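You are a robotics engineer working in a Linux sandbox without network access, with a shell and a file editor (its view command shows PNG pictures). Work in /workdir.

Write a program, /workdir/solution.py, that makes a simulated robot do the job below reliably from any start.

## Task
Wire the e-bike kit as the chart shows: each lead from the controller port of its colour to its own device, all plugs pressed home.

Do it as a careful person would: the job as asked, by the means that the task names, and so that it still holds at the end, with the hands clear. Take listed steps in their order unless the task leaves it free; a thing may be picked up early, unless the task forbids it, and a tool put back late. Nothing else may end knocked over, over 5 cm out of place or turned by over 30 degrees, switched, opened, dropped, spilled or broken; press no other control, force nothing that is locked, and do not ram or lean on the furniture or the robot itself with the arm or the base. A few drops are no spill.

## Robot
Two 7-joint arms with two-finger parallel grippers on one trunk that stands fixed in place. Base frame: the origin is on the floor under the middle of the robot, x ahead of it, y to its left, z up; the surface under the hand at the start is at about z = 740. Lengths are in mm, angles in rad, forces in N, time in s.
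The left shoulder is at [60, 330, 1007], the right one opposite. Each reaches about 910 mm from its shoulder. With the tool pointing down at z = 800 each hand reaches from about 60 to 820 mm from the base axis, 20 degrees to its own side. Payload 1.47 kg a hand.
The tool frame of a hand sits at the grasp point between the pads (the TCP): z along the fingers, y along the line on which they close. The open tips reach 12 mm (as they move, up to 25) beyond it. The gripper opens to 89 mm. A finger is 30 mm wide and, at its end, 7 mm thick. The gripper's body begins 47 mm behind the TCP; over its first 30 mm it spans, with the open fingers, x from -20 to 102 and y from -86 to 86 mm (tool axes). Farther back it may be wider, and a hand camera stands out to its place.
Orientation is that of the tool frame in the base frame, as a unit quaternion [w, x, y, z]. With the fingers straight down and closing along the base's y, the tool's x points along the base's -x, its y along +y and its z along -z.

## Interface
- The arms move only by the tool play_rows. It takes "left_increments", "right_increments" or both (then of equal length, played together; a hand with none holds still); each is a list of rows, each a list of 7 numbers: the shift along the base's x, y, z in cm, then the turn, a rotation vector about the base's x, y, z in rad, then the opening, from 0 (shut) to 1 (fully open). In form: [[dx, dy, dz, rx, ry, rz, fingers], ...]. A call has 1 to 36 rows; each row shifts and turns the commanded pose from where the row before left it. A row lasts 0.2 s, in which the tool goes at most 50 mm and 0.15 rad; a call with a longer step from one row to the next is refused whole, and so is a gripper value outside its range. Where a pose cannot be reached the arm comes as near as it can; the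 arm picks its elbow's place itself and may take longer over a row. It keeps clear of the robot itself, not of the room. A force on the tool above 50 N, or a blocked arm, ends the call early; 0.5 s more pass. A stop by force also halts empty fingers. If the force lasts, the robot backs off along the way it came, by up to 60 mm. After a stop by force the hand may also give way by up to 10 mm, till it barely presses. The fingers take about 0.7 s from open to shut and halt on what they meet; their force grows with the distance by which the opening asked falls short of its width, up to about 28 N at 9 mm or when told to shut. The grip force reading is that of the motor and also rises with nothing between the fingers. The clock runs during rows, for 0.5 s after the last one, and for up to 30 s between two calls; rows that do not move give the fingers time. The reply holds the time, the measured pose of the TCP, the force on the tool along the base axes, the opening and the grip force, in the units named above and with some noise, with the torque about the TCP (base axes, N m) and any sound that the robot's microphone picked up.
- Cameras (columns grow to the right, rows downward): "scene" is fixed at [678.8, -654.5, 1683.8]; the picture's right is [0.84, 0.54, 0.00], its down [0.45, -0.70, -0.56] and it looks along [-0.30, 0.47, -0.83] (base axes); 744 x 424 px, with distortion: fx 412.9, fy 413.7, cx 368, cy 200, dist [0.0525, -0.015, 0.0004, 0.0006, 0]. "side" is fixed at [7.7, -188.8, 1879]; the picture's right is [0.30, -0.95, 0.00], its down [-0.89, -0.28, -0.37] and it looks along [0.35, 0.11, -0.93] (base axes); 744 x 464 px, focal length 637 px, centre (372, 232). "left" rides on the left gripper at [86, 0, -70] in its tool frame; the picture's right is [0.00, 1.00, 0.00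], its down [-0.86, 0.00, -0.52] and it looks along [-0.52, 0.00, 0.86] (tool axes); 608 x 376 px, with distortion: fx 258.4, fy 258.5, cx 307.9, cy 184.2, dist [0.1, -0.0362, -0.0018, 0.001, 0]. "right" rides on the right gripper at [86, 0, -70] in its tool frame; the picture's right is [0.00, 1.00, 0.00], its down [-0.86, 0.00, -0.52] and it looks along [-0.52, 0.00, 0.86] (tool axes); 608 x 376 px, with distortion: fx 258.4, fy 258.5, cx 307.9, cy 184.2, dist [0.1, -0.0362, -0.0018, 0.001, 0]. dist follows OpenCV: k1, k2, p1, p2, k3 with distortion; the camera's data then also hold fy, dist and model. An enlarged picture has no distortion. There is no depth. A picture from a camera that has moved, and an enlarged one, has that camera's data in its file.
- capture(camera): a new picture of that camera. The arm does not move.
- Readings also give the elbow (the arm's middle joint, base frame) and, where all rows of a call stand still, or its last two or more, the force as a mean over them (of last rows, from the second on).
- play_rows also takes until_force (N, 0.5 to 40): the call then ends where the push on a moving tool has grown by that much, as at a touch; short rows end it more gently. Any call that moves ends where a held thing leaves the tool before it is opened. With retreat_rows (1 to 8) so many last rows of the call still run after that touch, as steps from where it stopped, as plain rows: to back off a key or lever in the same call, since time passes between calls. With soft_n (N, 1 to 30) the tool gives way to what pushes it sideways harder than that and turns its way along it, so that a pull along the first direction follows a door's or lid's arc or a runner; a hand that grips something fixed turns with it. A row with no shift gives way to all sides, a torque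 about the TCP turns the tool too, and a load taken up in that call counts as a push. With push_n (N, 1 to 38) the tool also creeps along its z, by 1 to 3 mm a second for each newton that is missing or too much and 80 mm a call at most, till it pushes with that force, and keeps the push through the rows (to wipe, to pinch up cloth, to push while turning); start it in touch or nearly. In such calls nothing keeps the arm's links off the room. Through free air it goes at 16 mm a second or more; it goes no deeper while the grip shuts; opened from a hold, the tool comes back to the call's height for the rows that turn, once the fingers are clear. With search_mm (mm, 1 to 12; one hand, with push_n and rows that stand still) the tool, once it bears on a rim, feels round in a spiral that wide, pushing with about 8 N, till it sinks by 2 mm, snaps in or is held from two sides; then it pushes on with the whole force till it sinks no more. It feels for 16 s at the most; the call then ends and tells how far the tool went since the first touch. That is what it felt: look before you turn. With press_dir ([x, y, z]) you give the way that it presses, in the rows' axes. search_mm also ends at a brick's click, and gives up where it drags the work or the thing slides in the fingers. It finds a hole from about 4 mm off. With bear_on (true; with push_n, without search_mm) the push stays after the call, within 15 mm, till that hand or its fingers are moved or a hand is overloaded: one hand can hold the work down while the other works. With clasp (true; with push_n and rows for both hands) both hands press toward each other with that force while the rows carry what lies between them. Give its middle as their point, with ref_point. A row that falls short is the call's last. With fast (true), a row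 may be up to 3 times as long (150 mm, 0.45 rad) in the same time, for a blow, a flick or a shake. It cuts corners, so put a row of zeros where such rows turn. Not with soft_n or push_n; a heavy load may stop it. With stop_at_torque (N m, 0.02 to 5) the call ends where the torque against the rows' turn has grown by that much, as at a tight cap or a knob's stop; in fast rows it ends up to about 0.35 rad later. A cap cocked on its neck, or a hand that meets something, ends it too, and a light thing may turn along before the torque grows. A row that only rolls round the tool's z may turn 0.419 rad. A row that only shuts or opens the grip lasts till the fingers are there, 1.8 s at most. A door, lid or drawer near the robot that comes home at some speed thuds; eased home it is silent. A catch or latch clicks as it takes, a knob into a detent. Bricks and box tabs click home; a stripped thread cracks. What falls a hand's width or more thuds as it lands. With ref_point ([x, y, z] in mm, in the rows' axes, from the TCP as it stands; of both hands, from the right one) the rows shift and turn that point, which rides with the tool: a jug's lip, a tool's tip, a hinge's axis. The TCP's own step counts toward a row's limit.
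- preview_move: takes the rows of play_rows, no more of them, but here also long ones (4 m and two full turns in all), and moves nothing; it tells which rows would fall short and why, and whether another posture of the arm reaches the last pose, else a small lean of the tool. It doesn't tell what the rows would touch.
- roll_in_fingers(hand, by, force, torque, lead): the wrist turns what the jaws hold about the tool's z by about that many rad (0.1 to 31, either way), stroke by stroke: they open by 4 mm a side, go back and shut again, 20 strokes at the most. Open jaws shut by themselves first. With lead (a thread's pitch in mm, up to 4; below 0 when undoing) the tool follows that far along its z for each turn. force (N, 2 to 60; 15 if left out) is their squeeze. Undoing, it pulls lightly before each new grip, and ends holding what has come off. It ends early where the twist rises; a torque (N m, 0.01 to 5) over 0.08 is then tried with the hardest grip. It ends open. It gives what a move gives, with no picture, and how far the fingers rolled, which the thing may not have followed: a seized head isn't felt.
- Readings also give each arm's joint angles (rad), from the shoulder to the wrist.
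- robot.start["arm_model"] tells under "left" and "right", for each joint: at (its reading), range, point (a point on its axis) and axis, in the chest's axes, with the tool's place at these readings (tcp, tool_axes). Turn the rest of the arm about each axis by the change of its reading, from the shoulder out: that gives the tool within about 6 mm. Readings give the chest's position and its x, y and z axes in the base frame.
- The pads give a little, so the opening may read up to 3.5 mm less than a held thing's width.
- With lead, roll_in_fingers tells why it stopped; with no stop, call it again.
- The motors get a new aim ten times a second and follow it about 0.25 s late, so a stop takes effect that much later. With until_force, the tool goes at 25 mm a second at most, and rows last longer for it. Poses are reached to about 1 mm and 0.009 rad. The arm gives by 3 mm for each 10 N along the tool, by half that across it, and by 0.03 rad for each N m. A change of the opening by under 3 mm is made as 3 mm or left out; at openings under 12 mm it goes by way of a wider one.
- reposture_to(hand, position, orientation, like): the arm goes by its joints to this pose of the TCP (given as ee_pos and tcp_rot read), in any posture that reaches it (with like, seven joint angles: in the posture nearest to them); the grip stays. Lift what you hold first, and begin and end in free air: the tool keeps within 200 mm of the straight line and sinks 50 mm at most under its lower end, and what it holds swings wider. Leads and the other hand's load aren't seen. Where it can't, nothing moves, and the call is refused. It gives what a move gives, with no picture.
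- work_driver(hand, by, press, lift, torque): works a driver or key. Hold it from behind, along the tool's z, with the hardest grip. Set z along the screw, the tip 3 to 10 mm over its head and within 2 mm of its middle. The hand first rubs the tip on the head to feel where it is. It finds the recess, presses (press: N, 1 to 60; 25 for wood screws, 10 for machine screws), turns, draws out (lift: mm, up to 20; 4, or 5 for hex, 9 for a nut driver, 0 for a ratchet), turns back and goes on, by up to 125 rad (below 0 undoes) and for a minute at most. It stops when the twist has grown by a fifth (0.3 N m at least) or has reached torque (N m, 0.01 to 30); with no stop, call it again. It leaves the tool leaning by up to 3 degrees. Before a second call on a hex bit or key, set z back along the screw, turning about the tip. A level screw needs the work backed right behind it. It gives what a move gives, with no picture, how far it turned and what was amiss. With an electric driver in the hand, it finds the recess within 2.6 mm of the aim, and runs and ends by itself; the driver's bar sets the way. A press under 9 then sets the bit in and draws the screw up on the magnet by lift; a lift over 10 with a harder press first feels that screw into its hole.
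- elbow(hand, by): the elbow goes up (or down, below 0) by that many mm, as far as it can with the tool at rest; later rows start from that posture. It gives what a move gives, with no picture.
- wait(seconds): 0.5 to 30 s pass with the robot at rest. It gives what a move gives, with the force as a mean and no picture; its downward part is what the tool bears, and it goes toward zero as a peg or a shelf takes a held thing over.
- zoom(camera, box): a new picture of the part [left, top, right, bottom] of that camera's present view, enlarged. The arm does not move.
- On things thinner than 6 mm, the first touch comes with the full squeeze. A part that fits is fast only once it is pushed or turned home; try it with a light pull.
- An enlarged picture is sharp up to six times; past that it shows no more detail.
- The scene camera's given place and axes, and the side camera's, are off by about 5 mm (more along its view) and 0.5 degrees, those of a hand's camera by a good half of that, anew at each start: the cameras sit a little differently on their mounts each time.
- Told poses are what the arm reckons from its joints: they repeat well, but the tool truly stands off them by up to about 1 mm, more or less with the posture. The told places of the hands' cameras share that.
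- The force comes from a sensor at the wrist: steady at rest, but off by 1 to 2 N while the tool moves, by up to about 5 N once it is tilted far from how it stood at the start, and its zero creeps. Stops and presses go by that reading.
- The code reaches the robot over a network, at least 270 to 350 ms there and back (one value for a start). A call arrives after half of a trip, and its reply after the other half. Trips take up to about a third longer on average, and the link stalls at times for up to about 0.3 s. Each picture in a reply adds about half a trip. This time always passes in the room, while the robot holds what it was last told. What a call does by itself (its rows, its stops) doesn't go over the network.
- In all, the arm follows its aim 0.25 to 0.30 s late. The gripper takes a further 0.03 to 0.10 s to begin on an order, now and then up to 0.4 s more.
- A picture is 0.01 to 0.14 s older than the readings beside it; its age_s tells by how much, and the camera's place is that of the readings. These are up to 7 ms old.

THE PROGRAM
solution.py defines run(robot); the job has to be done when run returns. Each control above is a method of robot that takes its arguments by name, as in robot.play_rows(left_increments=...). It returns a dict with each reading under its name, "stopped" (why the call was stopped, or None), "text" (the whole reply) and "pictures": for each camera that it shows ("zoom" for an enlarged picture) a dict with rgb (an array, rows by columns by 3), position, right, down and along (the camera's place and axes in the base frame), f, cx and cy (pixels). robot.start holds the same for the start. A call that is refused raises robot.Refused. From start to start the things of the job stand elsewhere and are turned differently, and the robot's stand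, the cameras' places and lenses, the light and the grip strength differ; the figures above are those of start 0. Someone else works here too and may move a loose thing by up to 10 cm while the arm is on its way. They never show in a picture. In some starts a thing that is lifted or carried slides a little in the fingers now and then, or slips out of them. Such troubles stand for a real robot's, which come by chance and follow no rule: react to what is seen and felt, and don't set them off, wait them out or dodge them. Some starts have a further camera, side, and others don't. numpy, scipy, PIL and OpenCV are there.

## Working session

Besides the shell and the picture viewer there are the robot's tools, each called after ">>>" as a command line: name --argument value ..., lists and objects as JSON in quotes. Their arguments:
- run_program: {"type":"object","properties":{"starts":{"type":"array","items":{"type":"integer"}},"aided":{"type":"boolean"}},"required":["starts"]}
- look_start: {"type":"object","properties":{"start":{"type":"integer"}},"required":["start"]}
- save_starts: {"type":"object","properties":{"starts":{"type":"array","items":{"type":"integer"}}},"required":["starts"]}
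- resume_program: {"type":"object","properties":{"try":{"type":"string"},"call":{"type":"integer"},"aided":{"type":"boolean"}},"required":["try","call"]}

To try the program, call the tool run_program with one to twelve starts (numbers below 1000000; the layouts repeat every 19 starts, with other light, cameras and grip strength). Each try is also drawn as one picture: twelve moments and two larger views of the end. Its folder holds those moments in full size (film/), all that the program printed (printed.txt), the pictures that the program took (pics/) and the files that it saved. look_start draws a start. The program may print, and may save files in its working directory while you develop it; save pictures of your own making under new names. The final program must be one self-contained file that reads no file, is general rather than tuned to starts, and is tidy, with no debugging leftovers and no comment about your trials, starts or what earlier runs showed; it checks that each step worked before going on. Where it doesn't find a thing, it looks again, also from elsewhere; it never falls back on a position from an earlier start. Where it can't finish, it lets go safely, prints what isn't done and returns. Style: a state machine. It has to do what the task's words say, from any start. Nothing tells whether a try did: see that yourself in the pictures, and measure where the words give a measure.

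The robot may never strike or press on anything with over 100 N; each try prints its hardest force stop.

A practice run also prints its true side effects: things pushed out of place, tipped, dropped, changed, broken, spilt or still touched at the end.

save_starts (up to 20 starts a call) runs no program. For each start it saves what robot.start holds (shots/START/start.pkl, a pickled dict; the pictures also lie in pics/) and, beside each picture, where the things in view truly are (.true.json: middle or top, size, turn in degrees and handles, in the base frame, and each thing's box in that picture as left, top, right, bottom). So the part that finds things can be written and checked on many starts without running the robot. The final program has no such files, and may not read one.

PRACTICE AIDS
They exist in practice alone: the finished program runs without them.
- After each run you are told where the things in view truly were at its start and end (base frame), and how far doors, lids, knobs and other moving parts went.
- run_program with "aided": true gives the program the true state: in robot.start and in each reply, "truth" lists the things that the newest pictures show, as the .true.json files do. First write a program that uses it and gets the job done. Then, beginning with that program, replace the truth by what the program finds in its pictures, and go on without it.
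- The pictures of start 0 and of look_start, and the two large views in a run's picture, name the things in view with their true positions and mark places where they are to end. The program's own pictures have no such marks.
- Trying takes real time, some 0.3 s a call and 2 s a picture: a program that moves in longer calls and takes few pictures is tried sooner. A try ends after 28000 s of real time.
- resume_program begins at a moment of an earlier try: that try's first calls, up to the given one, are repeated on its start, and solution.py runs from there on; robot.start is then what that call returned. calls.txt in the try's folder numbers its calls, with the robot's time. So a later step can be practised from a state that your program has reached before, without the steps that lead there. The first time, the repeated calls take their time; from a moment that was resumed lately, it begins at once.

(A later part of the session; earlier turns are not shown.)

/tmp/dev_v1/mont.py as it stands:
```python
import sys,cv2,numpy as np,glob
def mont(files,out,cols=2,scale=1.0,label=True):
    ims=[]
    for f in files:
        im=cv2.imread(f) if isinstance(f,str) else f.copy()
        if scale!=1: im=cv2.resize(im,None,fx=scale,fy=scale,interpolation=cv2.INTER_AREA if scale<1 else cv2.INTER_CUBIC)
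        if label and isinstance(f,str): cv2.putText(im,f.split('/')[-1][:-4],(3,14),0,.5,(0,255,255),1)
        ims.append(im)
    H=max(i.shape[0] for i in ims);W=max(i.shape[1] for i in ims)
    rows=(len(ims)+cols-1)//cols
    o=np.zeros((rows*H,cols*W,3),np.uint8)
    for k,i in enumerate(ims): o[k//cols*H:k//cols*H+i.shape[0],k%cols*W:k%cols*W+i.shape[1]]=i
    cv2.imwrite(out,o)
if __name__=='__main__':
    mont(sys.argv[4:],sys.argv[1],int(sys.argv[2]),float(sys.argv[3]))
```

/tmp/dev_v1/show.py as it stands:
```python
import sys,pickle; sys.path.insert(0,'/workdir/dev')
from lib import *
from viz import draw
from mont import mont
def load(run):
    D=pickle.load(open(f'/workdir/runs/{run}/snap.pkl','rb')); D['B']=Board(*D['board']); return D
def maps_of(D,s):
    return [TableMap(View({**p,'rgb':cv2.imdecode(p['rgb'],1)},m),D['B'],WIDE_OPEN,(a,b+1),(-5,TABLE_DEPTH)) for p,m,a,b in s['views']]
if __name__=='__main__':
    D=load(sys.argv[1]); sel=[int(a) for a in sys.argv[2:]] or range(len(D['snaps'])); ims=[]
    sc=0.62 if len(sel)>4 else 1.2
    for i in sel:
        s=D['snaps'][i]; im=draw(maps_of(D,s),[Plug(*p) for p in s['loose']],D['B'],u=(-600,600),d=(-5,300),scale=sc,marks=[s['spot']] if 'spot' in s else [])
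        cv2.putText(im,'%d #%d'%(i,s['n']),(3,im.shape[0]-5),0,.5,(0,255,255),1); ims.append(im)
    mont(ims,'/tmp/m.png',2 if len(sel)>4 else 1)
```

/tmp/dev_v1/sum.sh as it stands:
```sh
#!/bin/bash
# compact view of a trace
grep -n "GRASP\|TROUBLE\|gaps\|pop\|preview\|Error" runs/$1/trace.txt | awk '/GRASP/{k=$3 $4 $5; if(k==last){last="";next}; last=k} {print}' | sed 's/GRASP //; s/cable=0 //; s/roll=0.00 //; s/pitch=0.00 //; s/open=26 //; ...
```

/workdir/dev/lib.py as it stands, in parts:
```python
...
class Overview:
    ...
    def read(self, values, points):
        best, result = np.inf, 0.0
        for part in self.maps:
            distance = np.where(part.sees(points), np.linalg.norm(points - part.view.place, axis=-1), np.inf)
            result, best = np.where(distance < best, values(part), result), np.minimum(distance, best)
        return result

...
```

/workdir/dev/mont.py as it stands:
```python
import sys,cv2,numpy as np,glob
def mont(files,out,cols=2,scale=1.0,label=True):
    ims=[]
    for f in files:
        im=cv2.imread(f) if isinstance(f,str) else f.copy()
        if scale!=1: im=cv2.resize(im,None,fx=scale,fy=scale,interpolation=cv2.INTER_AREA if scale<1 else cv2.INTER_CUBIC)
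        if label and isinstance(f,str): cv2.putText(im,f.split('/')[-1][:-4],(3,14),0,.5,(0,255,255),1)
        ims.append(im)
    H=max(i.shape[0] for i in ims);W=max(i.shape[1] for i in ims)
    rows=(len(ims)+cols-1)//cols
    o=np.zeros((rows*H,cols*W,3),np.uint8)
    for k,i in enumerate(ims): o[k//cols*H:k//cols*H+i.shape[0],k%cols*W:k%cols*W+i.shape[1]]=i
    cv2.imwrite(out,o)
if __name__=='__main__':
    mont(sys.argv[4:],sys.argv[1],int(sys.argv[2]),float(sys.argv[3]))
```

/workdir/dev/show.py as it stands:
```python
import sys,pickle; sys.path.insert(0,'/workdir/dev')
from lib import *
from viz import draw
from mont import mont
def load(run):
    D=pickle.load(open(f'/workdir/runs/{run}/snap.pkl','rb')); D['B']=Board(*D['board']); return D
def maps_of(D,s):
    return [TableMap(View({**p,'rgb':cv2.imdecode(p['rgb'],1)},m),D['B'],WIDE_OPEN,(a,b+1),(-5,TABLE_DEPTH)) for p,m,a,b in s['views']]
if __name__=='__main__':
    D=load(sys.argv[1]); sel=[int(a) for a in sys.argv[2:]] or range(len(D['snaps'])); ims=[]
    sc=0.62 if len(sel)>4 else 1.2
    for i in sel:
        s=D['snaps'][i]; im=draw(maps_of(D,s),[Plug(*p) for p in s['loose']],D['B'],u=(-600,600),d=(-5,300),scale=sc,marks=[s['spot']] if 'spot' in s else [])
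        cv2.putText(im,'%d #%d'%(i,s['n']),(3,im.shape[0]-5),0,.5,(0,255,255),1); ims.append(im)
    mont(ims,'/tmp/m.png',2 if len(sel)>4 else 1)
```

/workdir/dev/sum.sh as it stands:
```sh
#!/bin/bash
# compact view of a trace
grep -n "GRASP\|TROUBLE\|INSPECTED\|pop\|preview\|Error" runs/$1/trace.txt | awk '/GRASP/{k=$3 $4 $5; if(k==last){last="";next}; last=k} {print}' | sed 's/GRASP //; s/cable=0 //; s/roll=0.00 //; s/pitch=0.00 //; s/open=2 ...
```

>>> run_program --starts '[2,3,4,9,5,17]'

```text
start 2: the program ran to its end; ended at 1002 s after 488 calls; force stops 0; side effects: none; picture: runs/017_start2/film.png
truly, at the start (base frame, mm): red lead middle [389.0, 330.0, 743.0]; red plug middle [414.0, 150.0, 747.0], turned -170.0 degrees; red plug middle [350.0, 508.0, 747.0], turned 10.0 degrees; green lead middle [501.0, -207.0, 743.0]; green plug middle [493.0, -26.0, 747.0], turned 1.0 degrees; green plug middle [495.0, -389.0, 747.0], turned 180.0 degrees; white lead middle [485.0, 286.0, 743.0]; white plug middle [502.0, 105.0, 747.0], turned -173.0 degrees; white plug middle [453.0, 466.0, 747.0], turned 8.0 degrees; purple lead middle [289.0, -221.0, 743.0]; purple plug middle [264.0, -41.0, 747.0], turned 6.0 degrees; purple plug middle [299.0, -402.0, 747.0], turned -175.0 degrees; orange lead middle [450.0, -296.0, 743.0]; orange plug middle [404.0, -120.0, 747.0], turned 13.0 degrees; orange plug middle [481.0, -475.0, 747.0], turned -168.0 degrees; yellow lead middle [342.0, 188.0, 743.0]
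truly, at the end (base frame, mm): red lead middle [460.0, 220.0, 766.0]; red plug middle [522.0, 78.0, 777.0], turned -80.0 degrees; red plug middle [522.0, 362.0, 776.0], turned -83.0 degrees; green lead middle [443.0, 131.0, 767.0]; green plug middle [522.0, 255.0, 776.0], turned 88.0 degrees; green plug middle [522.0, 6.0, 776.0], turned -91.0 degrees; white lead middle [429.0, 110.0, 756.0]; white plug middle [522.0, 42.0, 775.0], turned -6.0 degrees; white plug middle [522.0, 165.0, 776.0], turned 90.0 degrees; purple lead middle [424.0, -138.0, 759.0]; purple plug middle [521.0, -66.0, 776.0], turned 60.0 degrees; purple plug middle [521.0, -210.0, 776.0], turned -91.0 degrees; orange lead middle [448.0, -158.0, 759.0]; orange plug middle [522.0, -30.0, 776.0], turned 69.0 degrees; orange plug middle [522.0, -285.0, 776.0], turned -91.0 degrees; yellow lead middle [446.0, -232.0, 768.0]
All seven leads are wired.

start 3: the program ran to its end; ended at 1800 s after 966 calls; force stops 0; side effects: none; picture: runs/017_start3/film.png
truly, at the start (base frame, mm): red lead middle [331.0, 186.0, 743.0]; red plug middle [333.0, 4.0, 747.0], turned -177.0 degrees; red plug middle [314.0, 367.0, 747.0], turned 3.0 degrees; green lead middle [523.0, -269.0, 743.0]; green plug middle [530.0, -87.0, 747.0], turned -4.0 degrees; green plug middle [501.0, -449.0, 747.0], turned 175.0 degrees; white lead middle [531.0, 160.0, 743.0]; white plug middle [548.0, -21.0, 747.0], turned -173.0 degrees; white plug middle [500.0, 339.0, 747.0], turned 8.0 degrees; purple lead middle [395.0, -370.0, 743.0]; purple plug middle [370.0, -190.0, 747.0], turned 6.0 degrees; purple plug middle [406.0, -551.0, 747.0], turned -175.0 degrees; orange lead middle [470.0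, -217.0, 743.0]; orange plug middle [465.0, -35.0, 747.0], turned 0.0 degrees; orange plug middle [462.0, -399.0, 747.0], turned 179.0 degrees; yellow lead middle [471.0, 221.0, 743.0]
truly, at the end (base frame, mm): red lead middle [510.0, 219.0, 766.0]; red plug middle [572.0, 78.0, 776.0], turned 100.0 degrees; red plug middle [572.0, 362.0, 776.0], turned -91.0 degrees; green lead middle [468.0, -94.0, 756.0]; green plug middle [571.0, 6.0, 776.0], turned -100.0 degrees; green plug middle [480.0, -257.0, 747.0], turned -167.0 degrees; white lead middle [472.0, 103.0, 760.0]; white plug middle [572.0, 42.0, 776.0], turned 58.0 degrees; white plug middle [572.0, 165.0, 776.0], turned -91.0 degrees; purple lead middle [473.0, -136.0, 763.0]; purple plug middle [572.0, -66.0, 776.0], turned -62.0 degrees; purple plug middle [571.0, -210.0, 776.0], turned -90.0 degrees; orange lead middle [498.0, -158.0, 759.0]; orange plug middle [572.0, -30.0, 776.0], turned 82.0 degrees; orange plug middle [572.0, -285.0, 776.0], turned -93.0 degrees; yellow lead middle [499.0, -229.0, 768.0]
~^^^^^^^^^^^^^^^^^^^^^^^^^^^^^^^^^^^^^^^^^^^^^^^^
  File "solution.py", line 293, in move
    went = self.play(hand, self.rows(hand, poses, step), **limits)
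  File "solution.py", line 284, in play
    self.reply = self.robot.play_rows(**{f"{hand}_increments": rows[first:first + MOST_ROWS]}, **limits)
                 ~~~~~~~~~~~~~~~~~~~~^^^^^^^^^^^^^^^^^^^^^^^^^^^^^^^^^^^^^^^^^^^^^^^^^^^^^^^^^^^^^^^^^^^
  File "solution.py", line 1298, in g
    if r.get('clock',0)>CAP: raise RuntimeError('sim time cap')
                             ^^^^^^^^^^^^^^^^^^^^^^^^^^^^^^^^^^
RuntimeError: sim time cap

start 4: the program ran to its end; ended at 1784 s after 870 calls; force stops 0; side effects: none; picture: runs/017_start4/film.png
truly, at the start (base frame, mm): red lead middle [415.0, 243.0, 743.0]; red plug middle [371.0, 66.0, 747.0], turned 168.0 degrees; red plug middle [444.0, 422.0, 747.0], turned -11.0 degrees; green lead middle [524.0, -300.0, 743.0]; green plug middle [554.0, -121.0, 747.0], turned -11.0 degrees; green plug middle [480.0, -477.0, 747.0], turned 168.0 degrees; white lead middle [545.0, 223.0, 743.0]; white plug middle [550.0, 41.0, 748.0], turned -21.0 degrees; white plug middle [538.0, 405.0, 747.0], turned 175.0 degrees; purple lead middle [373.0, -398.0, 743.0]; purple plug middle [363.0, -217.0, 747.0], turned 4.0 degrees; purple plug middle [389.0, -580.0, 747.0], turned -176.0 degrees; orange lead middle [477.0, -379.0, 743.0]; orange plug middle [512.0, -200.0, 747.0], turned -8.0 degrees; orange plug middle [458.0, -559.0, 747.0], turned 171.0 degrees; yellow lead middle [520.0, 52.0, 744.0]
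truly, at the end (base frame, mm): red lead middle [508.0, 169.0, 773.0]; red plug middle [572.0, 28.0, 776.0], turned -81.0 degrees; red plug middle [572.0, 312.0, 776.0], turned -87.0 degrees; green lead middle [494.0, 79.0, 768.0]; green plug middle [572.0, 205.0, 776.0], turned -92.0 degrees; green plug middle [572.0, -44.0, 776.0], turned -96.0 degrees; white lead middle [479.0, 55.0, 757.0]; white plug middle [571.0, -8.0, 776.0], turned -83.0 degrees; white plug middle [572.0, 115.0, 776.0], turned -97.0 degrees; purple lead middle [476.0, -190.0, 770.0]; purple plug middle [572.0, -116.0, 776.0], turned -93.0 degrees; purple plug middle [572.0, -260.0, 776.0], turned -90.0 degrees; orange lead middle [497.0, -207.0, 759.0]; orange plug middle [571.0, -80.0, 776.0], turned -10.0 degrees; orange plug middle [572.0, -335.0, 776.0], turned -98.0 degrees; yellow lead middle [438.0, -305.0, 754.0]
Not plugged in: yellow

start 9: the program ran to its end; ended at 1115 s after 544 calls; force stops 0; side effects: none; picture: runs/017_start9/film.png
truly, at the start (base frame, mm): red lead middle [329.0, 382.0, 743.0]; red plug middle [289.0, 205.0, 747.0], turned 169.0 degrees; red plug middle [355.0, 563.0, 747.0], turned -10.0 degrees; green lead middle [401.0, -209.0, 743.0]; green plug middle [387.0, -27.0, 747.0], turned 3.0 degrees; green plug middle [402.0, -390.0, 747.0], turned -178.0 degrees; white lead middle [414.0, 217.0, 743.0]; white plug middle [395.0, 36.0, 747.0], turned 176.0 degrees; white plug middle [419.0, 399.0, 747.0], turned -3.0 degrees; purple lead middle [258.0, -103.0, 743.0]; purple plug middle [242.0, 78.0, 747.0], turned 3.0 degrees; purple plug middle [258.0, -285.0, 747.0], turned -178.0 degrees; orange lead middle [354.0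, -209.0, 743.0]; orange plug middle [349.0, -28.0, 747.0], turned 0.0 degrees; orange plug middle [345.0, -391.0, 747.0], turned 179.0 degrees; yellow lead middle [377.0, 300.0, 743.0]
truly, at the end (base frame, mm): red lead middle [408.0, 319.0, 769.0]; red plug middle [471.0, 178.0, 776.0], turned -81.0 degrees; red plug middle [472.0, 462.0, 776.0], turned -90.0 degrees; green lead middle [395.0, 229.0, 764.0]; green plug middle [472.0, 355.0, 776.0], turned 51.0 degrees; green plug middle [472.0, 106.0, 776.0], turned -90.0 degrees; white lead middle [373.0, 203.0, 758.0]; white plug middle [472.0, 142.0, 776.0], turned 104.0 degrees; white plug middle [472.0, 265.0, 776.0], turned -90.0 degrees; purple lead middle [374.0, -38.0, 760.0]; purple plug middle [472.0, 34.0, 776.0], turned -102.0 degrees; purple plug middle [472.0, -110.0, 776.0], turned -92.0 degrees; orange lead middle [398.0, -58.0, 759.0]; orange plug middle [472.0, 70.0, 776.0], turned -93.0 degrees; orange plug middle [472.0, -185.0, 776.0], turned 104.0 degrees; yellow lead middle [399.0, -131.0, 761.0]
All seven leads are wired.

start 5: the program ran to its end; ended at 1800 s after 926 calls; force stops 0; side effects: eb blue lead a is still touched; picture: runs/017_start5/film.png
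truly, at the start (base frame, mm): red lead middle [400.0, -78.0, 743.0]; red plug middle [361.0, -255.0, 747.0], turned 170.0 degrees; red plug middle [424.0, 102.0, 747.0], turned -10.0 degrees; green lead middle [599.0, -655.0, 744.0]; green plug middle [614.0, -474.0, 747.0], turned -1.0 degrees; green plug middle [603.0, -837.0, 747.0], turned 178.0 degrees; white lead middle [565.0, -179.0, 743.0]; white plug middle [509.0, -352.0, 747.0], turned -107.0 degrees; white plug middle [607.0, -2.0, 747.0], turned -15.0 degrees; purple lead middle [460.0, -726.0, 743.0]; purple plug middle [413.0, -551.0, 747.0], turned 13.0 degrees; purple plug middle [493.0, -905.0, 747.0], turned -168.0 degrees; orange lead middle [594.0, -554.0, 743.0]; orange plug middle [559.0, -375.0, 747.0], turned 9.0 degrees; orange plug middle [614.0, -735.0, 747.0], turned -172.0 degrees; yellow lead middle [501.0, -254.0, 743.0]
truly, at the end (base frame, mm): red lead middle [560.0, -130.0, 764.0]; red plug middle [621.0, -272.0, 776.0], turned -128.0 degrees; red plug middle [621.0, 12.0, 776.0], turned 62.0 degrees; green lead middle [544.0, -221.0, 760.0]; green plug middle [621.0, -95.0, 776.0], turned 94.0 degrees; green plug middle [621.0, -344.0, 776.0], turned -89.0 degrees; white lead middle [523.0, -243.0, 759.0]; white plug middle [622.0, -308.0, 776.0], turned -86.0 degrees; white plug middle [622.0, -185.0, 776.0], turned -81.0 degrees; purple lead middle [463.0, -723.0, 743.0]; purple plug middle [418.0, -547.0, 747.0], turned 12.0 degrees; purple plug middle [493.0, -903.0, 747.0], turned -168.0 degrees; orange lead middle [509.0, -556.0, 754.0]; orange plug middle [524.0, -423.0, 750.0], turned -160.0 degrees; orange plug middle [621.0, -635.0, 776.0], turned 91.0 degrees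; yellow lead middle [533.0, -610.0, 751.0]
 + [0.0] * 3 + [self.opening[hand] / WIDE_OPEN]])
           ~~~~~~~~~^^^^^^^^^^^^^^^^^^^^^^^^^^^^^^^^^^^^^^^^^^^^^^^^^^^^^^^^^^^^^^^^^^^^^^^^^^^^^^^^^^^^^^
  File "solution.py", line 284, in play
    self.reply = self.robot.play_rows(**{f"{hand}_increments": rows[first:first + MOST_ROWS]}, **limits)
                 ~~~~~~~~~~~~~~~~~~~~^^^^^^^^^^^^^^^^^^^^^^^^^^^^^^^^^^^^^^^^^^^^^^^^^^^^^^^^^^^^^^^^^^^
  File "solution.py", line 1298, in g
    if r.get('clock',0)>CAP: raise RuntimeError('sim time cap')
                             ^^^^^^^^^^^^^^^^^^^^^^^^^^^^^^^^^^
RuntimeError: sim time cap

start 17: the program ran to its end; ended at 1315 s after 660 calls; force stops 0; side effects: none; picture: runs/017_start17/film.png
truly, at the start (base frame, mm): red lead middle [322.0, 461.0, 743.0]; red plug middle [304.0, 284.0, 747.0], turned 179.0 degrees; red plug middle [352.0, 639.0, 747.0], turned -17.0 degrees; green lead middle [425.0, -166.0, 743.0]; green plug middle [431.0, 16.0, 747.0], turned -4.0 degrees; green plug middle [405.0, -347.0, 747.0], turned 175.0 degrees; white lead middle [449.0, 280.0, 743.0]; white plug middle [468.0, 99.0, 747.0], turned -174.0 degrees; white plug middle [425.0, 460.0, 747.0], turned 7.0 degrees; purple lead middle [260.0, -196.0, 743.0]; purple plug middle [254.0, -15.0, 747.0], turned 0.0 degrees; purple plug middle [251.0, -378.0, 747.0], turned 179.0 degrees; orange lead middle [397.0, -98.0, 743.0]; orange plug middle [414.0, 83.0, 747.0], turned -7.0 degrees; orange plug middle [366.0, -277.0, 747.0], turned 172.0 degrees; yellow lead middle [358.0, 377.0, 743.0]
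truly, at the end (base frame, mm): red lead middle [409.0, 370.0, 770.0]; red plug middle [472.0, 228.0, 776.0], turned -92.0 degrees; red plug middle [472.0, 512.0, 776.0], turned -93.0 degrees; green lead middle [395.0, 281.0, 763.0]; green plug middle [471.0, 405.0, 776.0], turned 90.0 degrees; green plug middle [472.0, 156.0, 775.0], turned -93.0 degrees; white lead middle [378.0, 271.0, 757.0]; white plug middle [471.0, 193.0, 776.0], turned 85.0 degrees; white plug middle [472.0, 315.0, 776.0], turned 90.0 degrees; purple lead middle [374.0, 12.0, 761.0]; purple plug middle [472.0, 84.0, 776.0], turned -95.0 degrees; purple plug middle [472.0, -60.0, 776.0], turned -92.0 degrees; orange lead middle [400.0, -7.0, 760.0]; orange plug middle [472.0, 120.0, 776.0], turned -93.0 degrees; yellow lead middle [399.0, -81.0, 761.0]; yellow plug middle [472.0, -210.0, 776.0], turned -93.0 degrees
All seven leads are wired.
```

```bash
cd /workdir; for s in 3 4; do echo == $s; dev/sum.sh 017_start$s 130 | sed 's/ like=.*//; s/port=//'; done
```

```text
== 3
28: left yellow None spot=(82,74) yaw=-74
56: left white white spot=(14,39) yaw=-84 open=20 roll=0.15 lane=140
133: TROUBLE push -> LAY_DOWN 
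149: left white white spot=(60,117) yaw=-73 lane=140
223: TROUBLE push -> LAY_DOWN 
239: left red red spot=(41,252) yaw=-89 lane=140
279: left red battery spot=(350,256) yaw=115 pitch=-0.16
319: right green None spot=(-66,55) yaw=87 open=21 roll=-0.08
347: right orange orange spot=(-15,119) yaw=90 lane=100
387: right orange horn spot=(-301,128) yaw=-82
426: right yellow throttle spot=(51,164) yaw=-91 lane=180
465: right yellow None cable=154 spot=(-207,180) yaw=270 open=20
493: right yellow None cable=70 spot=(-309,191) yaw=99 open=20
521: right yellow yellow spot=(-402,271) yaw=128
560: right green None spot=(-372,87) yaw=-75
588: right blue blue spot=(-124,211) yaw=76 lane=140
627: right blue pedal sensor spot=(-413,205) yaw=-91
723: TROUBLE push -> LAY_DOWN 
739: right blue pedal sensor spot=(-405,202) yaw=-90 open=21
779: right purple purple spot=(-261,294) yaw=141 lane=140
818: right green None spot=(-35,163) yaw=102
846: right purple tail lamp spot=(-290,211) yaw=-104
884: left white white spot=(59,117) yaw=-76 lane=140
954: TROUBLE push -> LAY_DOWN 
969: right green green spot=(-28,189) yaw=116 lane=220
1007: left white white spot=(33,117) yaw=-83 lane=140
1078: left green None cable=190 spot=(13,61) yaw=2 open=20
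1082: TROUBLE aim -> LET_GO 
1093: right green None cable=40 spot=(-93,151) yaw=87 open=20
1104: TROUBLE take -> LET_GO 
1117: right green None cable=40 spot=(-94,151) yaw=90 open=20
1128: TROUBLE take -> LET_GO 
1140: left green None cable=118 spot=(-35,109) yaw=-133 open=20
1169: left white headlamp spot=(361,125) yaw=74 pitch=-0.08
1208: TROUBLE choose -> LOOK 
1226: TROUBLE choose -> LOOK 
1245: left green None cable=196 spot=(-52,163) yaw=-94 open=20
1270: if r.get('clock',0)>CAP: raise RuntimeError('sim time cap')
1272:RuntimeError: sim time cap
== 4
29: left red None spot=(153,208) yaw=-103
57: left white None spot=(480,44) yaw=91
85: left white None cable=196 spot=(289,91) yaw=-60 open=20
113: left white white spot=(181,126) yaw=-53 open=21 lane=180
152: left white headlamp spot=(316,227) yaw=105 pitch=-0.08
192: right green None cable=154 spot=(-189,53) yaw=223 open=20 pitch=0.30
219: left green display spot=(-87,140) yaw=19 lane=180
260: right blue None cable=70 spot=(39,164) yaw=81 open=20
289: left green green spot=(5,193) yaw=-103
329: right yellow None spot=(-12,115) yaw=-80
357: right orange orange spot=(-127,74) yaw=83 open=21 lane=140
395: right orange horn spot=(-278,163) yaw=-95
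434: right yellow throttle spot=(16,114) yaw=-102 open=21 lane=220
511: TROUBLE push -> LAY_DOWN 
528: left red red spot=(211,211) yaw=-109 lane=140
568: left red battery spot=(390,171) yaw=93 pitch=-0.16
608: right blue pedal sensor spot=(-230,196) yaw=-58 lane=220
647: right blue blue spot=(-208,262) yaw=97
685: left purple purple spot=(-271,263) yaw=-166 open=20 roll=0.15 lane=140
727: right purple tail lamp spot=(-314,144) yaw=-79
766: right yellow throttle spot=(-248,138) yaw=-91 lane=140
805: right yellow yellow spot=(-67,227) yaw=108
880: TROUBLE push -> LAY_DOWN 
896: right yellow yellow spot=(-68,218) yaw=109
973: TROUBLE push -> LAY_DOWN 
989: right yellow yellow spot=(-69,219) yaw=101
1065: TROUBLE push -> LAY_DOWN 
1080: TROUBLE choose -> LOOK 
1098: TROUBLE choose -> LOOK 
1116: TROUBLE choose -> INSPECT 
1125: INSPECTED -> FINISH 13 w:-0.7/0.98 g:-2.2/0.98 r:-3.0/0.97 o:-0.0/0.96 b:-0.2/0.99 r:-1.0/0.98 p:-0.7/0.99 w:-1.6/0.87 g:-0.
```

```bash
cd /workdir; c(){ sed -n $2p runs/017_start$1/trace.txt | sed 's/uf=None//; s/j7 \S*//; s/  */ /g; s/ t[0-9]* / /' | cut -c1-100; }; c 3 62,92; echo; c 4 815,836; echo; c 3 640,660
```

```text
 #45 l n1 -> (19,43,150.9) F[-0.2, 0.4, -0.7] w19.7 
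 #46 l n3 uf=6.0 -> (19,44,45.6) F[-0.2, 0.8, -0.5] w19.7 
 #47 l n4 uf=3.0 -> (18,42,34.3) F[0.1, 0.5, -0.9] w19.7 
 #48 l n11 uf=3.0 -> (19,42,27.2) F[-0.2, 0.6, -0.1] w19.7 STOP stopped in row 9 (left hand): the fo
 #49 l n1 -> (19,42,28.1) F[0.3, 0.5, -0.7] w19.7 
 #50 l n1 -> (19,43,28.0) F[0.1, 0.7, -0.8] w13.9 
 held [ 6.9 0. 21.2]
== CARRY #50
 #51 l n21 uf=6.0 -> (72,39,56.5) F[0.3, 0.2, -0.9] w13.9 
== PUSH #51
 #52 l n1 uf=8.0 -> (73,38,58.1) F[0.1, 0.1, -1.0] w13.9 
 #53 l n1 -> (71,33,57.2) F[-2.1, -1.9, -1.7] w13.9 
 #54 l n1 -> (71,32,57.1) F[-4.6, 0.4, -0.8] w13.9 
 #55 l n1 -> (71,31,57.2) F[-7.6, 0.9, 0.4] w13.9 
 #56 l n1 -> (72,30,57.3) F[-7.5, -0.1, -1.4] w13.9 
 #57 l n1 -> (72,29,57.5) F[-10.4, 1.6, 0.4] w13.9 
 #58 l n1 -> (72,29,57.6) F[-12.4, 1.1, -0.3] w13.9 
 #59 l n1 -> (72,29,57.7) F[-13.3, 0.6, -1.8] w13.9 
 #60 l n1 -> (72,29,56.9) F[0.5, -1.6, -2.6] w13.9 
 #61 l n2 -> (73,38,58.1) F[0.3, 0.0, -0.5] w13.9 
 #62 l n1 uf=8.0 -> (72,39,59.7) F[0.2, 0.1, -1.5] w13.9 
 #63 l n1 -> (72,33,58.0) F[-1.5, -0.9, -2.5] w13.9 
 #64 l n1 -> (71,32,58.3) F[-4.2, 0.8, -1.3] w13.9 
 #65 l n1 -> (72,31,58.1) F[-5.8, 0.5, -2.2] w13.9 
 #66 l n1 -> (72,30,58.2) F[-6.6, -0.5, -2.3] w13.9 
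 #67 l n1 -> (72,29,58.4) F[-9.7, 1.3, -0.5] w13.9 
 #68 l n1 -> (72,29,58.6) F[-11.3, 1.3, -1.8] w13.9 
 #69 l n1 -> (72,28,58.6) F[-14.0, 1.3, -0.9] w13.9 
 #70 l n1 -> (72,28,58.1) F[-2.4, -0.1, -1.6] w13.9 
 #71 l n3 -> (73,38,61.2) F[0.6, 0.1, -1.0] w13.9 
 #72 l n2 uf=8.0 -> (72,39,53.6) F[0.0, 0.1, -0.9] w13.9 

 #603 r n1 -> (-68,226,26.7) F[0.4, 1.0, 0.2] w26.4 
 #604 r n1 -> (-68,225,26.6) F[1.0, 0.9, 0.2] w14.4 
 held [ 5.7 -0. 19.6]
== CARRY #604
 #605 r n21 uf=6.0 -> (-72,36,54.9) F[0.4, 0.8, 0.0] w13.9 
== PUSH #605
 #606 r n1 uf=8.0 -> (-72,35,56.6) F[0.6, 0.7, 0.1] w13.9 
 #607 r n1 -> (-72,30,55.6) F[-2.1, 1.2, 0.4] w13.9 
 #608 r n1 -> (-72,29,55.7) F[-3.4, 1.5, -0.7] w13.9 
 #609 r n1 -> (-72,28,55.8) F[-6.8, 0.3, 1.3] w13.9 
 #610 r n1 -> (-72,27,56.0) F[-7.5, 0.0, 0.2] w13.9 
 #611 r n1 -> (-72,26,55.9) F[-10.4, 0.0, 1.5] w13.9 
 #612 r n1 -> (-72,26,55.9) F[-12.8, 0.0, 0.9] w13.9 
 #613 r n1 -> (-72,26,55.2) F[-0.9, 1.3, 0.9] w13.9 
 #614 r n2 -> (-72,36,55.2) F[0.6, 0.9, 0.1] w13.9 
 #615 r n1 uf=8.0 -> (-71,36,59.0) F[0.6, 1.1, 0.1] w13.9 
 #616 r n1 -> (-71,30,57.4) F[-2.3, 1.3, -1.1] w13.9 
 #617 r n1 -> (-71,30,57.4) F[-4.9, 1.2, -1.5] w13.9 
 #618 r n1 -> (-71,28,56.9) F[-5.4, 1.0, -2.0] w13.9 
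 #619 r n1 -> (-72,27,56.7) F[-7.8, -0.4, -1.1] w13.9 
 #620 r n1 -> (-71,26,56.6) F[-10.1, 0.2, -1.1] w13.9 
 #621 r n1 -> (-72,26,56.9) F[-13.9, 0.1, 1.1] w13.9 

== CARRY #488
 #489 r n18 uf=6.0 -> (-407,38,58.2) F[0.3, 0.1, -0.4] w13.9 
== PUSH #489
 #490 r n1 uf=8.0 -> (-405,37,58.5) F[0.0, -0.1, -0.3] w13.9 
 #491 r n1 -> (-405,30,58.5) F[-0.4, 0.1, -0.9] w13.9 
 #492 r n1 -> (-405,29,57.7) F[-2.9, 0.7, -0.3] w13.9 
 #493 r n1 -> (-405,29,57.8) F[-7.0, 0.8, 0.7] w13.9 
 #494 r n1 -> (-405,28,57.8) F[-7.6, 0.2, -0.7] w13.9 
 #495 r n1 -> (-405,28,57.9) F[-12.9, 0.9, 1.8] w13.9 
 #496 r n1 -> (-405,28,58.0) F[-16.1, 1.6, 2.8] w13.9 
 #497 r n1 -> (-405,29,57.7) F[-1.0, -0.2, -0.4] w13.9 
 #498 r n2 -> (-406,37,58.0) F[0.2, 0.1, -0.6] w13.9 
 #499 r n1 uf=8.0 -> (-406,36,61.1) F[-0.3, 0.1, 0.0] w13.9 
 #500 r n1 -> (-405,29,61.0) F[0.2, 0.1, -0.4] w13.9 
 #501 r n1 -> (-405,29,60.4) F[-3.1, 0.5, 0.3] w13.9 
 #502 r n1 -> (-405,28,60.5) F[-6.3, 0.5, 0.4] w13.9 
 #503 r n1 -> (-405,28,60.6) F[-8.6, 1.3, 0.4] w13.9 
 #504 r n1 -> (-405,28,60.7) F[-12.0, 1.0, 1.9] w13.9 
 #505 r n1 -> (-405,28,60.7) F[-15.3, 1.5, 2.4] w13.9 
 #506 r n1 -> (-405,29,60.8) F[-1.0, 0.1, -0.7] w13.9 
 #507 r n2 -> (-406,36,61.7) F[0.0, 0.2, -0.8] w13.9 
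```

```bash
cd /workdir; cat > dev/pushes.py <<'E'
import re,glob,sys,numpy as np
rows=[]
for f in sorted(glob.glob('runs/%s_*/trace.txt'%sys.argv[1])):
    L=open(f).read().split('\n')
    for i,l in enumerate(L):
        if 'GRASP' in l: g=l
        if l.startswith('== PUSH'):
            k=i+1; P=[]; tries=[]
            while not L[k].startswith(('   PUSHED','Trace')):
                m=re.search(r'\((\S+),(\S+),(\S+)\) F\[(\S+), (\S+), (\S+)\]',L[k])
                if 'uf=8' in L[k]: P=[]; tries.append(P)
                P.append([float(x) for x in m.groups()]+['snap' in L[k]]); k+=1
            for t,P in enumerate(tries):
                P=np.array(P); F=-(P[:,3]-P[0,3]); top=int(np.argmax(F)); sn=P[:,6].any()
                if F.max()<11: rows.append((f[9:16],t,sn,'weak',F.max())); continue
                at=lambda x: P[0,1]-np.interp(x,np.maximum.accumulate(F[:top+1]),P[:top+1,1])
                rows.append((f[9:16],t,sn,round(at(2.5),1),round(at(11)-at(2.5),1),round(F.max(),1),(P[0,1]-P[P[:,6]>0,1][0]) if sn else None,L[k].split()[-1]))
ok=[r for r in rows if r[2] and r[3]!='weak']
for j,n in((3,'first touch'),(4,'advance to 11N'),(5,'peak'),(6,'at snap')): print(n,np.percentile([r[j] for r in ok],[0,5,25,50,75,95,100]))
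print(len(ok),'ok; of them not first:',[(r[0],r[1]) for r in ok if r[1]], [r for r in rows if r[3]=='weak'][:5])
print('grip',{r[0]:r[7] for r in ok})
print('failed',[(r[0][5:-1],r[1],float(r[3]),float(r[4])) for r in rows if not r[2] and r[3]!='weak' and r[1]<3])
E
python3 dev/pushes.py 017; sed -n 628,641p runs/017_start3/trace.txt | cut -c1-110
```

```text
first touch [ 3.1   5.75  7.    8.1   9.65 10.85 13.  ]
advance to 11N [2.6   2.975 3.5   3.85  4.025 4.6   6.6  ]
peak [11.6  13.   14.   14.75 15.1  15.8  16.1 ]
at snap [14.   14.   15.   17.   18.   19.25 22.  ]
76 ok; of them not first: [('start17', 2), ('start2/', 2), ('start3/', 4), ('start5/', 1), ('start5/', 2), ('start5/', 3)] [('start5/', 5, np.False_, 'weak', np.float64(-0.0))]
grip {'start17': '23.0', 'start2/': '27.8', 'start3/': '28.6', 'start4/': '23.9', 'start5/': '28.1', 'start9/': '28.1'}
failed [('1', 0, 5.2, 0.8), ('1', 1, 7.0, 0.0), ('2', 0, 6.0, 0.0), ('2', 1, 3.6, 1.4), ('3', 0, 5.1, 3.9), ('3', 1, 6.3, 3.7), ('3', 2, 5.0, 0.4), ('3', 0, 4.5, 4.5), ('3', 1, 4.6, 4.4), ('3', 2, 3.9, 1.1), ('3', 0, 7.8, 1.2), ('3', 1, 7.0, 1.0), ('3', 2, 9.9, 2.1), ('3', 0, 5.6, 3.6), ('3', 1, 6.6, 4.4), ('3', 2, 2.4, 2.6), ('3', 0, 4.4, 4.6), ('3', 1, 6.7, 3.3), ('3', 2, 3.0, 2.0), ('4', 0, 6.3, 2.8), ('4', 1, 4.0, 5.6), ('4', 2, 5.0, 1.0), ('4', 0, 4.6, 4.4), ('4', 1, 5.2, 4.8), ('4', 2, 1.4, 2.6), ('4', 0, 5.0, 4.2), ('4', 1, 5.1, 3.7), ('4', 2, 2.1, 2.9), ('4', 0, 5.8, 4.7), ('4', 1, 6.0, 4.3), ('4', 2, 3.0, 2.0), ('5', 0, 7.0, 3.2), ('5', 1, 6.1, 3.9), ('5', 2, 4.1, 1.9), ('5', 0, 6.5, 3.5), ('5', 0, 6.1, 2.9), ('5', 1, 4.2, 3.8), ('5', 2, 3.8, 2.2), ('5', 0, 4.2, 4.6), ('5', 1, 2.4, 7.6), ('5', 0, 5.2, 3.4), ('5', 1, 3.9, 4.6), ('5', 2, 2.2, 1.8), ('5', 0, 4.3, 4.7), ('5', 1, 6.1, 2.6), ('5', 2, 3.5, 2.4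), ('5', 0, 7.3, 3.1), ('5', 1, 6.2, 4.1), ('5', 2, 4.7, 1.5), ('5', 0, 6.0, 0.7), ('5', 1, 4.5, 2.5), ('5', 2, 2.1, 2.0)]
== AIM #480
     #481 t949 r n14 uf=None -> (-413,205,149.4) F[-0.3, -0.2, 0.1] w25.7 j7 0.68  
     #482 zoom right
   GRASP right blue port=pedal sensor cable=0 spot=(-412,207,7.0) yaw=-86 open=26 roll=0.00 pitch=0.00 lane=85
== TAKE #482
     #483 t951 r n1 uf=None -> (-412,207,151.0) F[0.4, 0.2, -0.1] w25.7 j7 0.62  
     #484 t956 r n3 uf=6.0 -> (-411,207,43.6) F[-0.1, -0.4, -0.3] w25.7 j7 0.60  
     #485 t958 r n4 uf=3.0 -> (-412,206,31.7) F[0.2, -0.6, -0.2] w25.7 j7 0.59  
     #486 t959 r n11 uf=3.0 -> (-411,207,29.0) F[-0.2, 0.1, 0.2] w25.7 j7 0.58  STOP stopped in row 5 (right h
     #487 t960 r n1 uf=None -> (-411,207,29.1) F[-0.3, -0.1, 0.2] w25.7 j7 0.58  
     #488 t962 r n1 uf=None -> (-412,206,29.2) F[-0.3, 0.0, 0.3] w14.4 j7 0.58  
   held [ 6.2  0.  22.1]
== CARRY #488
     #489 t973 r n18 uf=6.0 -> (-407,38,58.2) F[0.3, 0.1, -0.4] w13.9 j7 -0.63  
```

```bash
cd /workdir; python3 dev/show.py 017_start3 7 8 9 10 11 12 13 14; dev/sum.sh 017_start5 130 | sed 's/ like=.*//; s/port=//'
```

```text
24: right white white spot=(33,127) yaw=-108 lane=220
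97: TROUBLE push -> LAY_DOWN 
112: left red battery spot=(476,214) yaw=82 pitch=-0.16 lane=140
151: right white None spot=(365,66) yaw=68 open=21 roll=-0.08
155: TROUBLE aim -> LET_GO (367,62)/67/0.94C (367,62,7.0)/-116/0.78C
169: right white None cable=40 spot=(333,76) yaw=71 open=20
191: right red red spot=(154,264) yaw=-117
228: right white None spot=(187,151) yaw=55
254: right green None cable=166 spot=(-250,54) yaw=218 open=20 pitch=0.30
280: right green display spot=(-209,102) yaw=53 lane=140
325: right green green spot=(-3,171) yaw=-93
395: TROUBLE push -> LAY_DOWN 
409: right orange None cable=196 spot=(-173,65) yaw=-88 open=20
435: right blue None spot=(-154,209) yaw=-68 open=21
445: TROUBLE take -> LET_GO 
456: right blue None cable=40 spot=(-122,222) yaw=-76 open=20
466: TROUBLE take -> LET_GO 
477: right blue None cable=40 spot=(-123,222) yaw=-76 open=20
488: TROUBLE take -> LET_GO 
499: right blue None cable=58 spot=(-105,223) yaw=-99 open=20
510: TROUBLE take -> LET_GO 
521: right yellow throttle spot=(285,168) yaw=77 lane=220
575: right yellow None cable=82 spot=(-98,120) yaw=94 open=20
601: right orange None cable=154 spot=(-105,253) yaw=-32 open=20
627: right yellow None spot=(-115,182) yaw=341
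653: right yellow None spot=(-109,166) yaw=344
679: right yellow None spot=(-102,168) yaw=332
705: right orange horn spot=(-183,178) yaw=-59 lane=140
742: right yellow None spot=(-100,152) yaw=342
768: right orange orange spot=(-44,137) yaw=69
772: TROUBLE aim -> LET_GO (-39,134)/71/0.94C (-38,133,7.0)/-111/0.71
782: right orange None cable=40 spot=(-74,147) yaw=258 open=20
808: right green green spot=(0,176) yaw=-103
844: right orange orange spot=(-75,124) yaw=63
915: TROUBLE push -> LAY_DOWN 
929: right yellow None spot=(-92,199) yaw=330 open=21
955: right yellow yellow spot=(-93,217) yaw=129
1028: TROUBLE push -> LAY_DOWN 
1042: right white headlamp spot=(253,224) yaw=108 pitch=-0.08 lane=140
1080: right white white spot=(-40,269) yaw=-105
1142: right blue None spot=(27,139) yaw=10
1168: right blue blue spot=(32,142) yaw=102 lane=140
1243: if r.get('clock',0)>CAP: raise RuntimeError('sim time cap')
1245:RuntimeError: sim time cap
```

View /tmp/m.png

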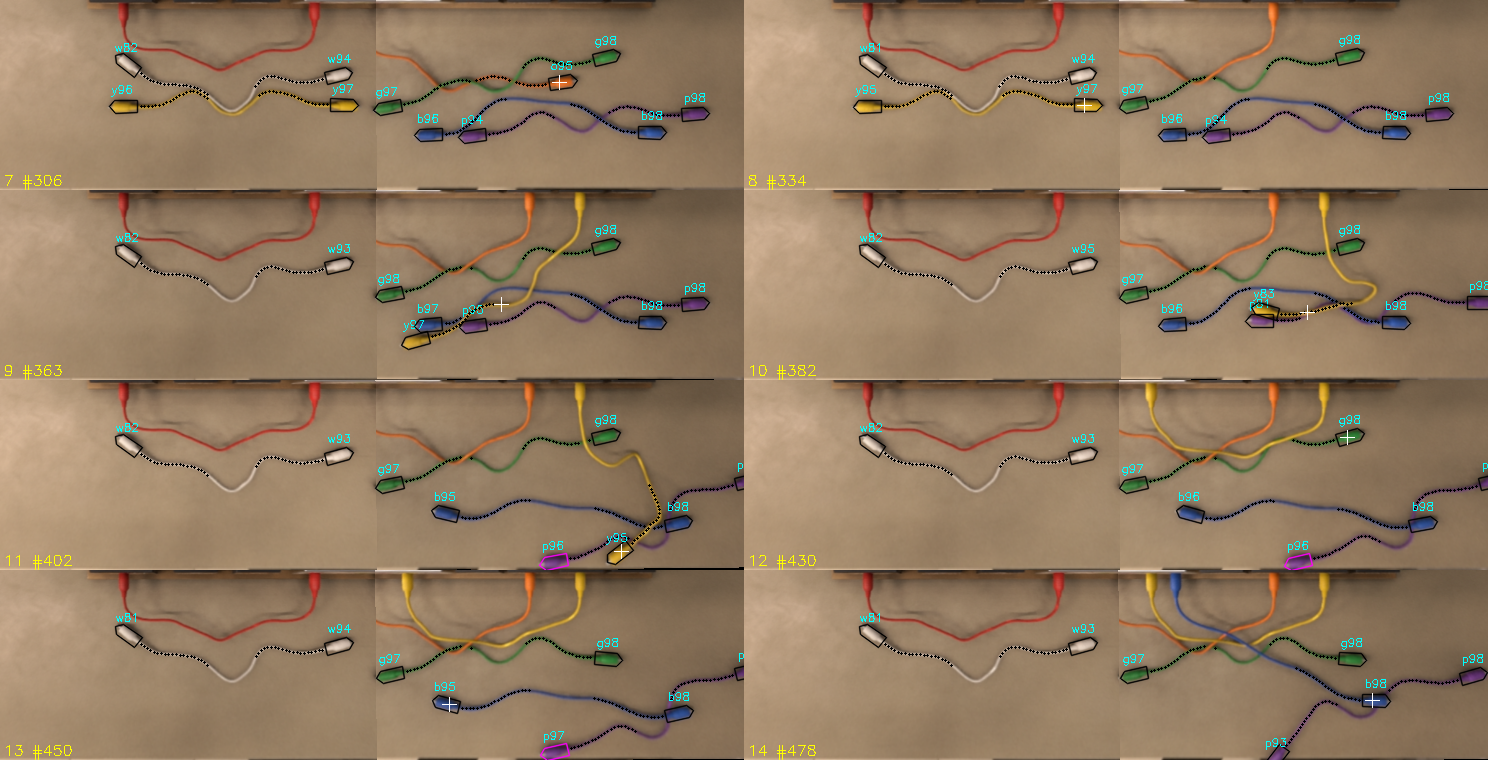

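```bash
cd /workdir; python3 dev/show.py 017_start5 0 1 5 6 7 9 10 11; cp /tmp/m.png /tmp/m2.png; python3 dev/show.py 017_start4 0 1 2 3 5 6 7 8
```

```text
(no output)
```

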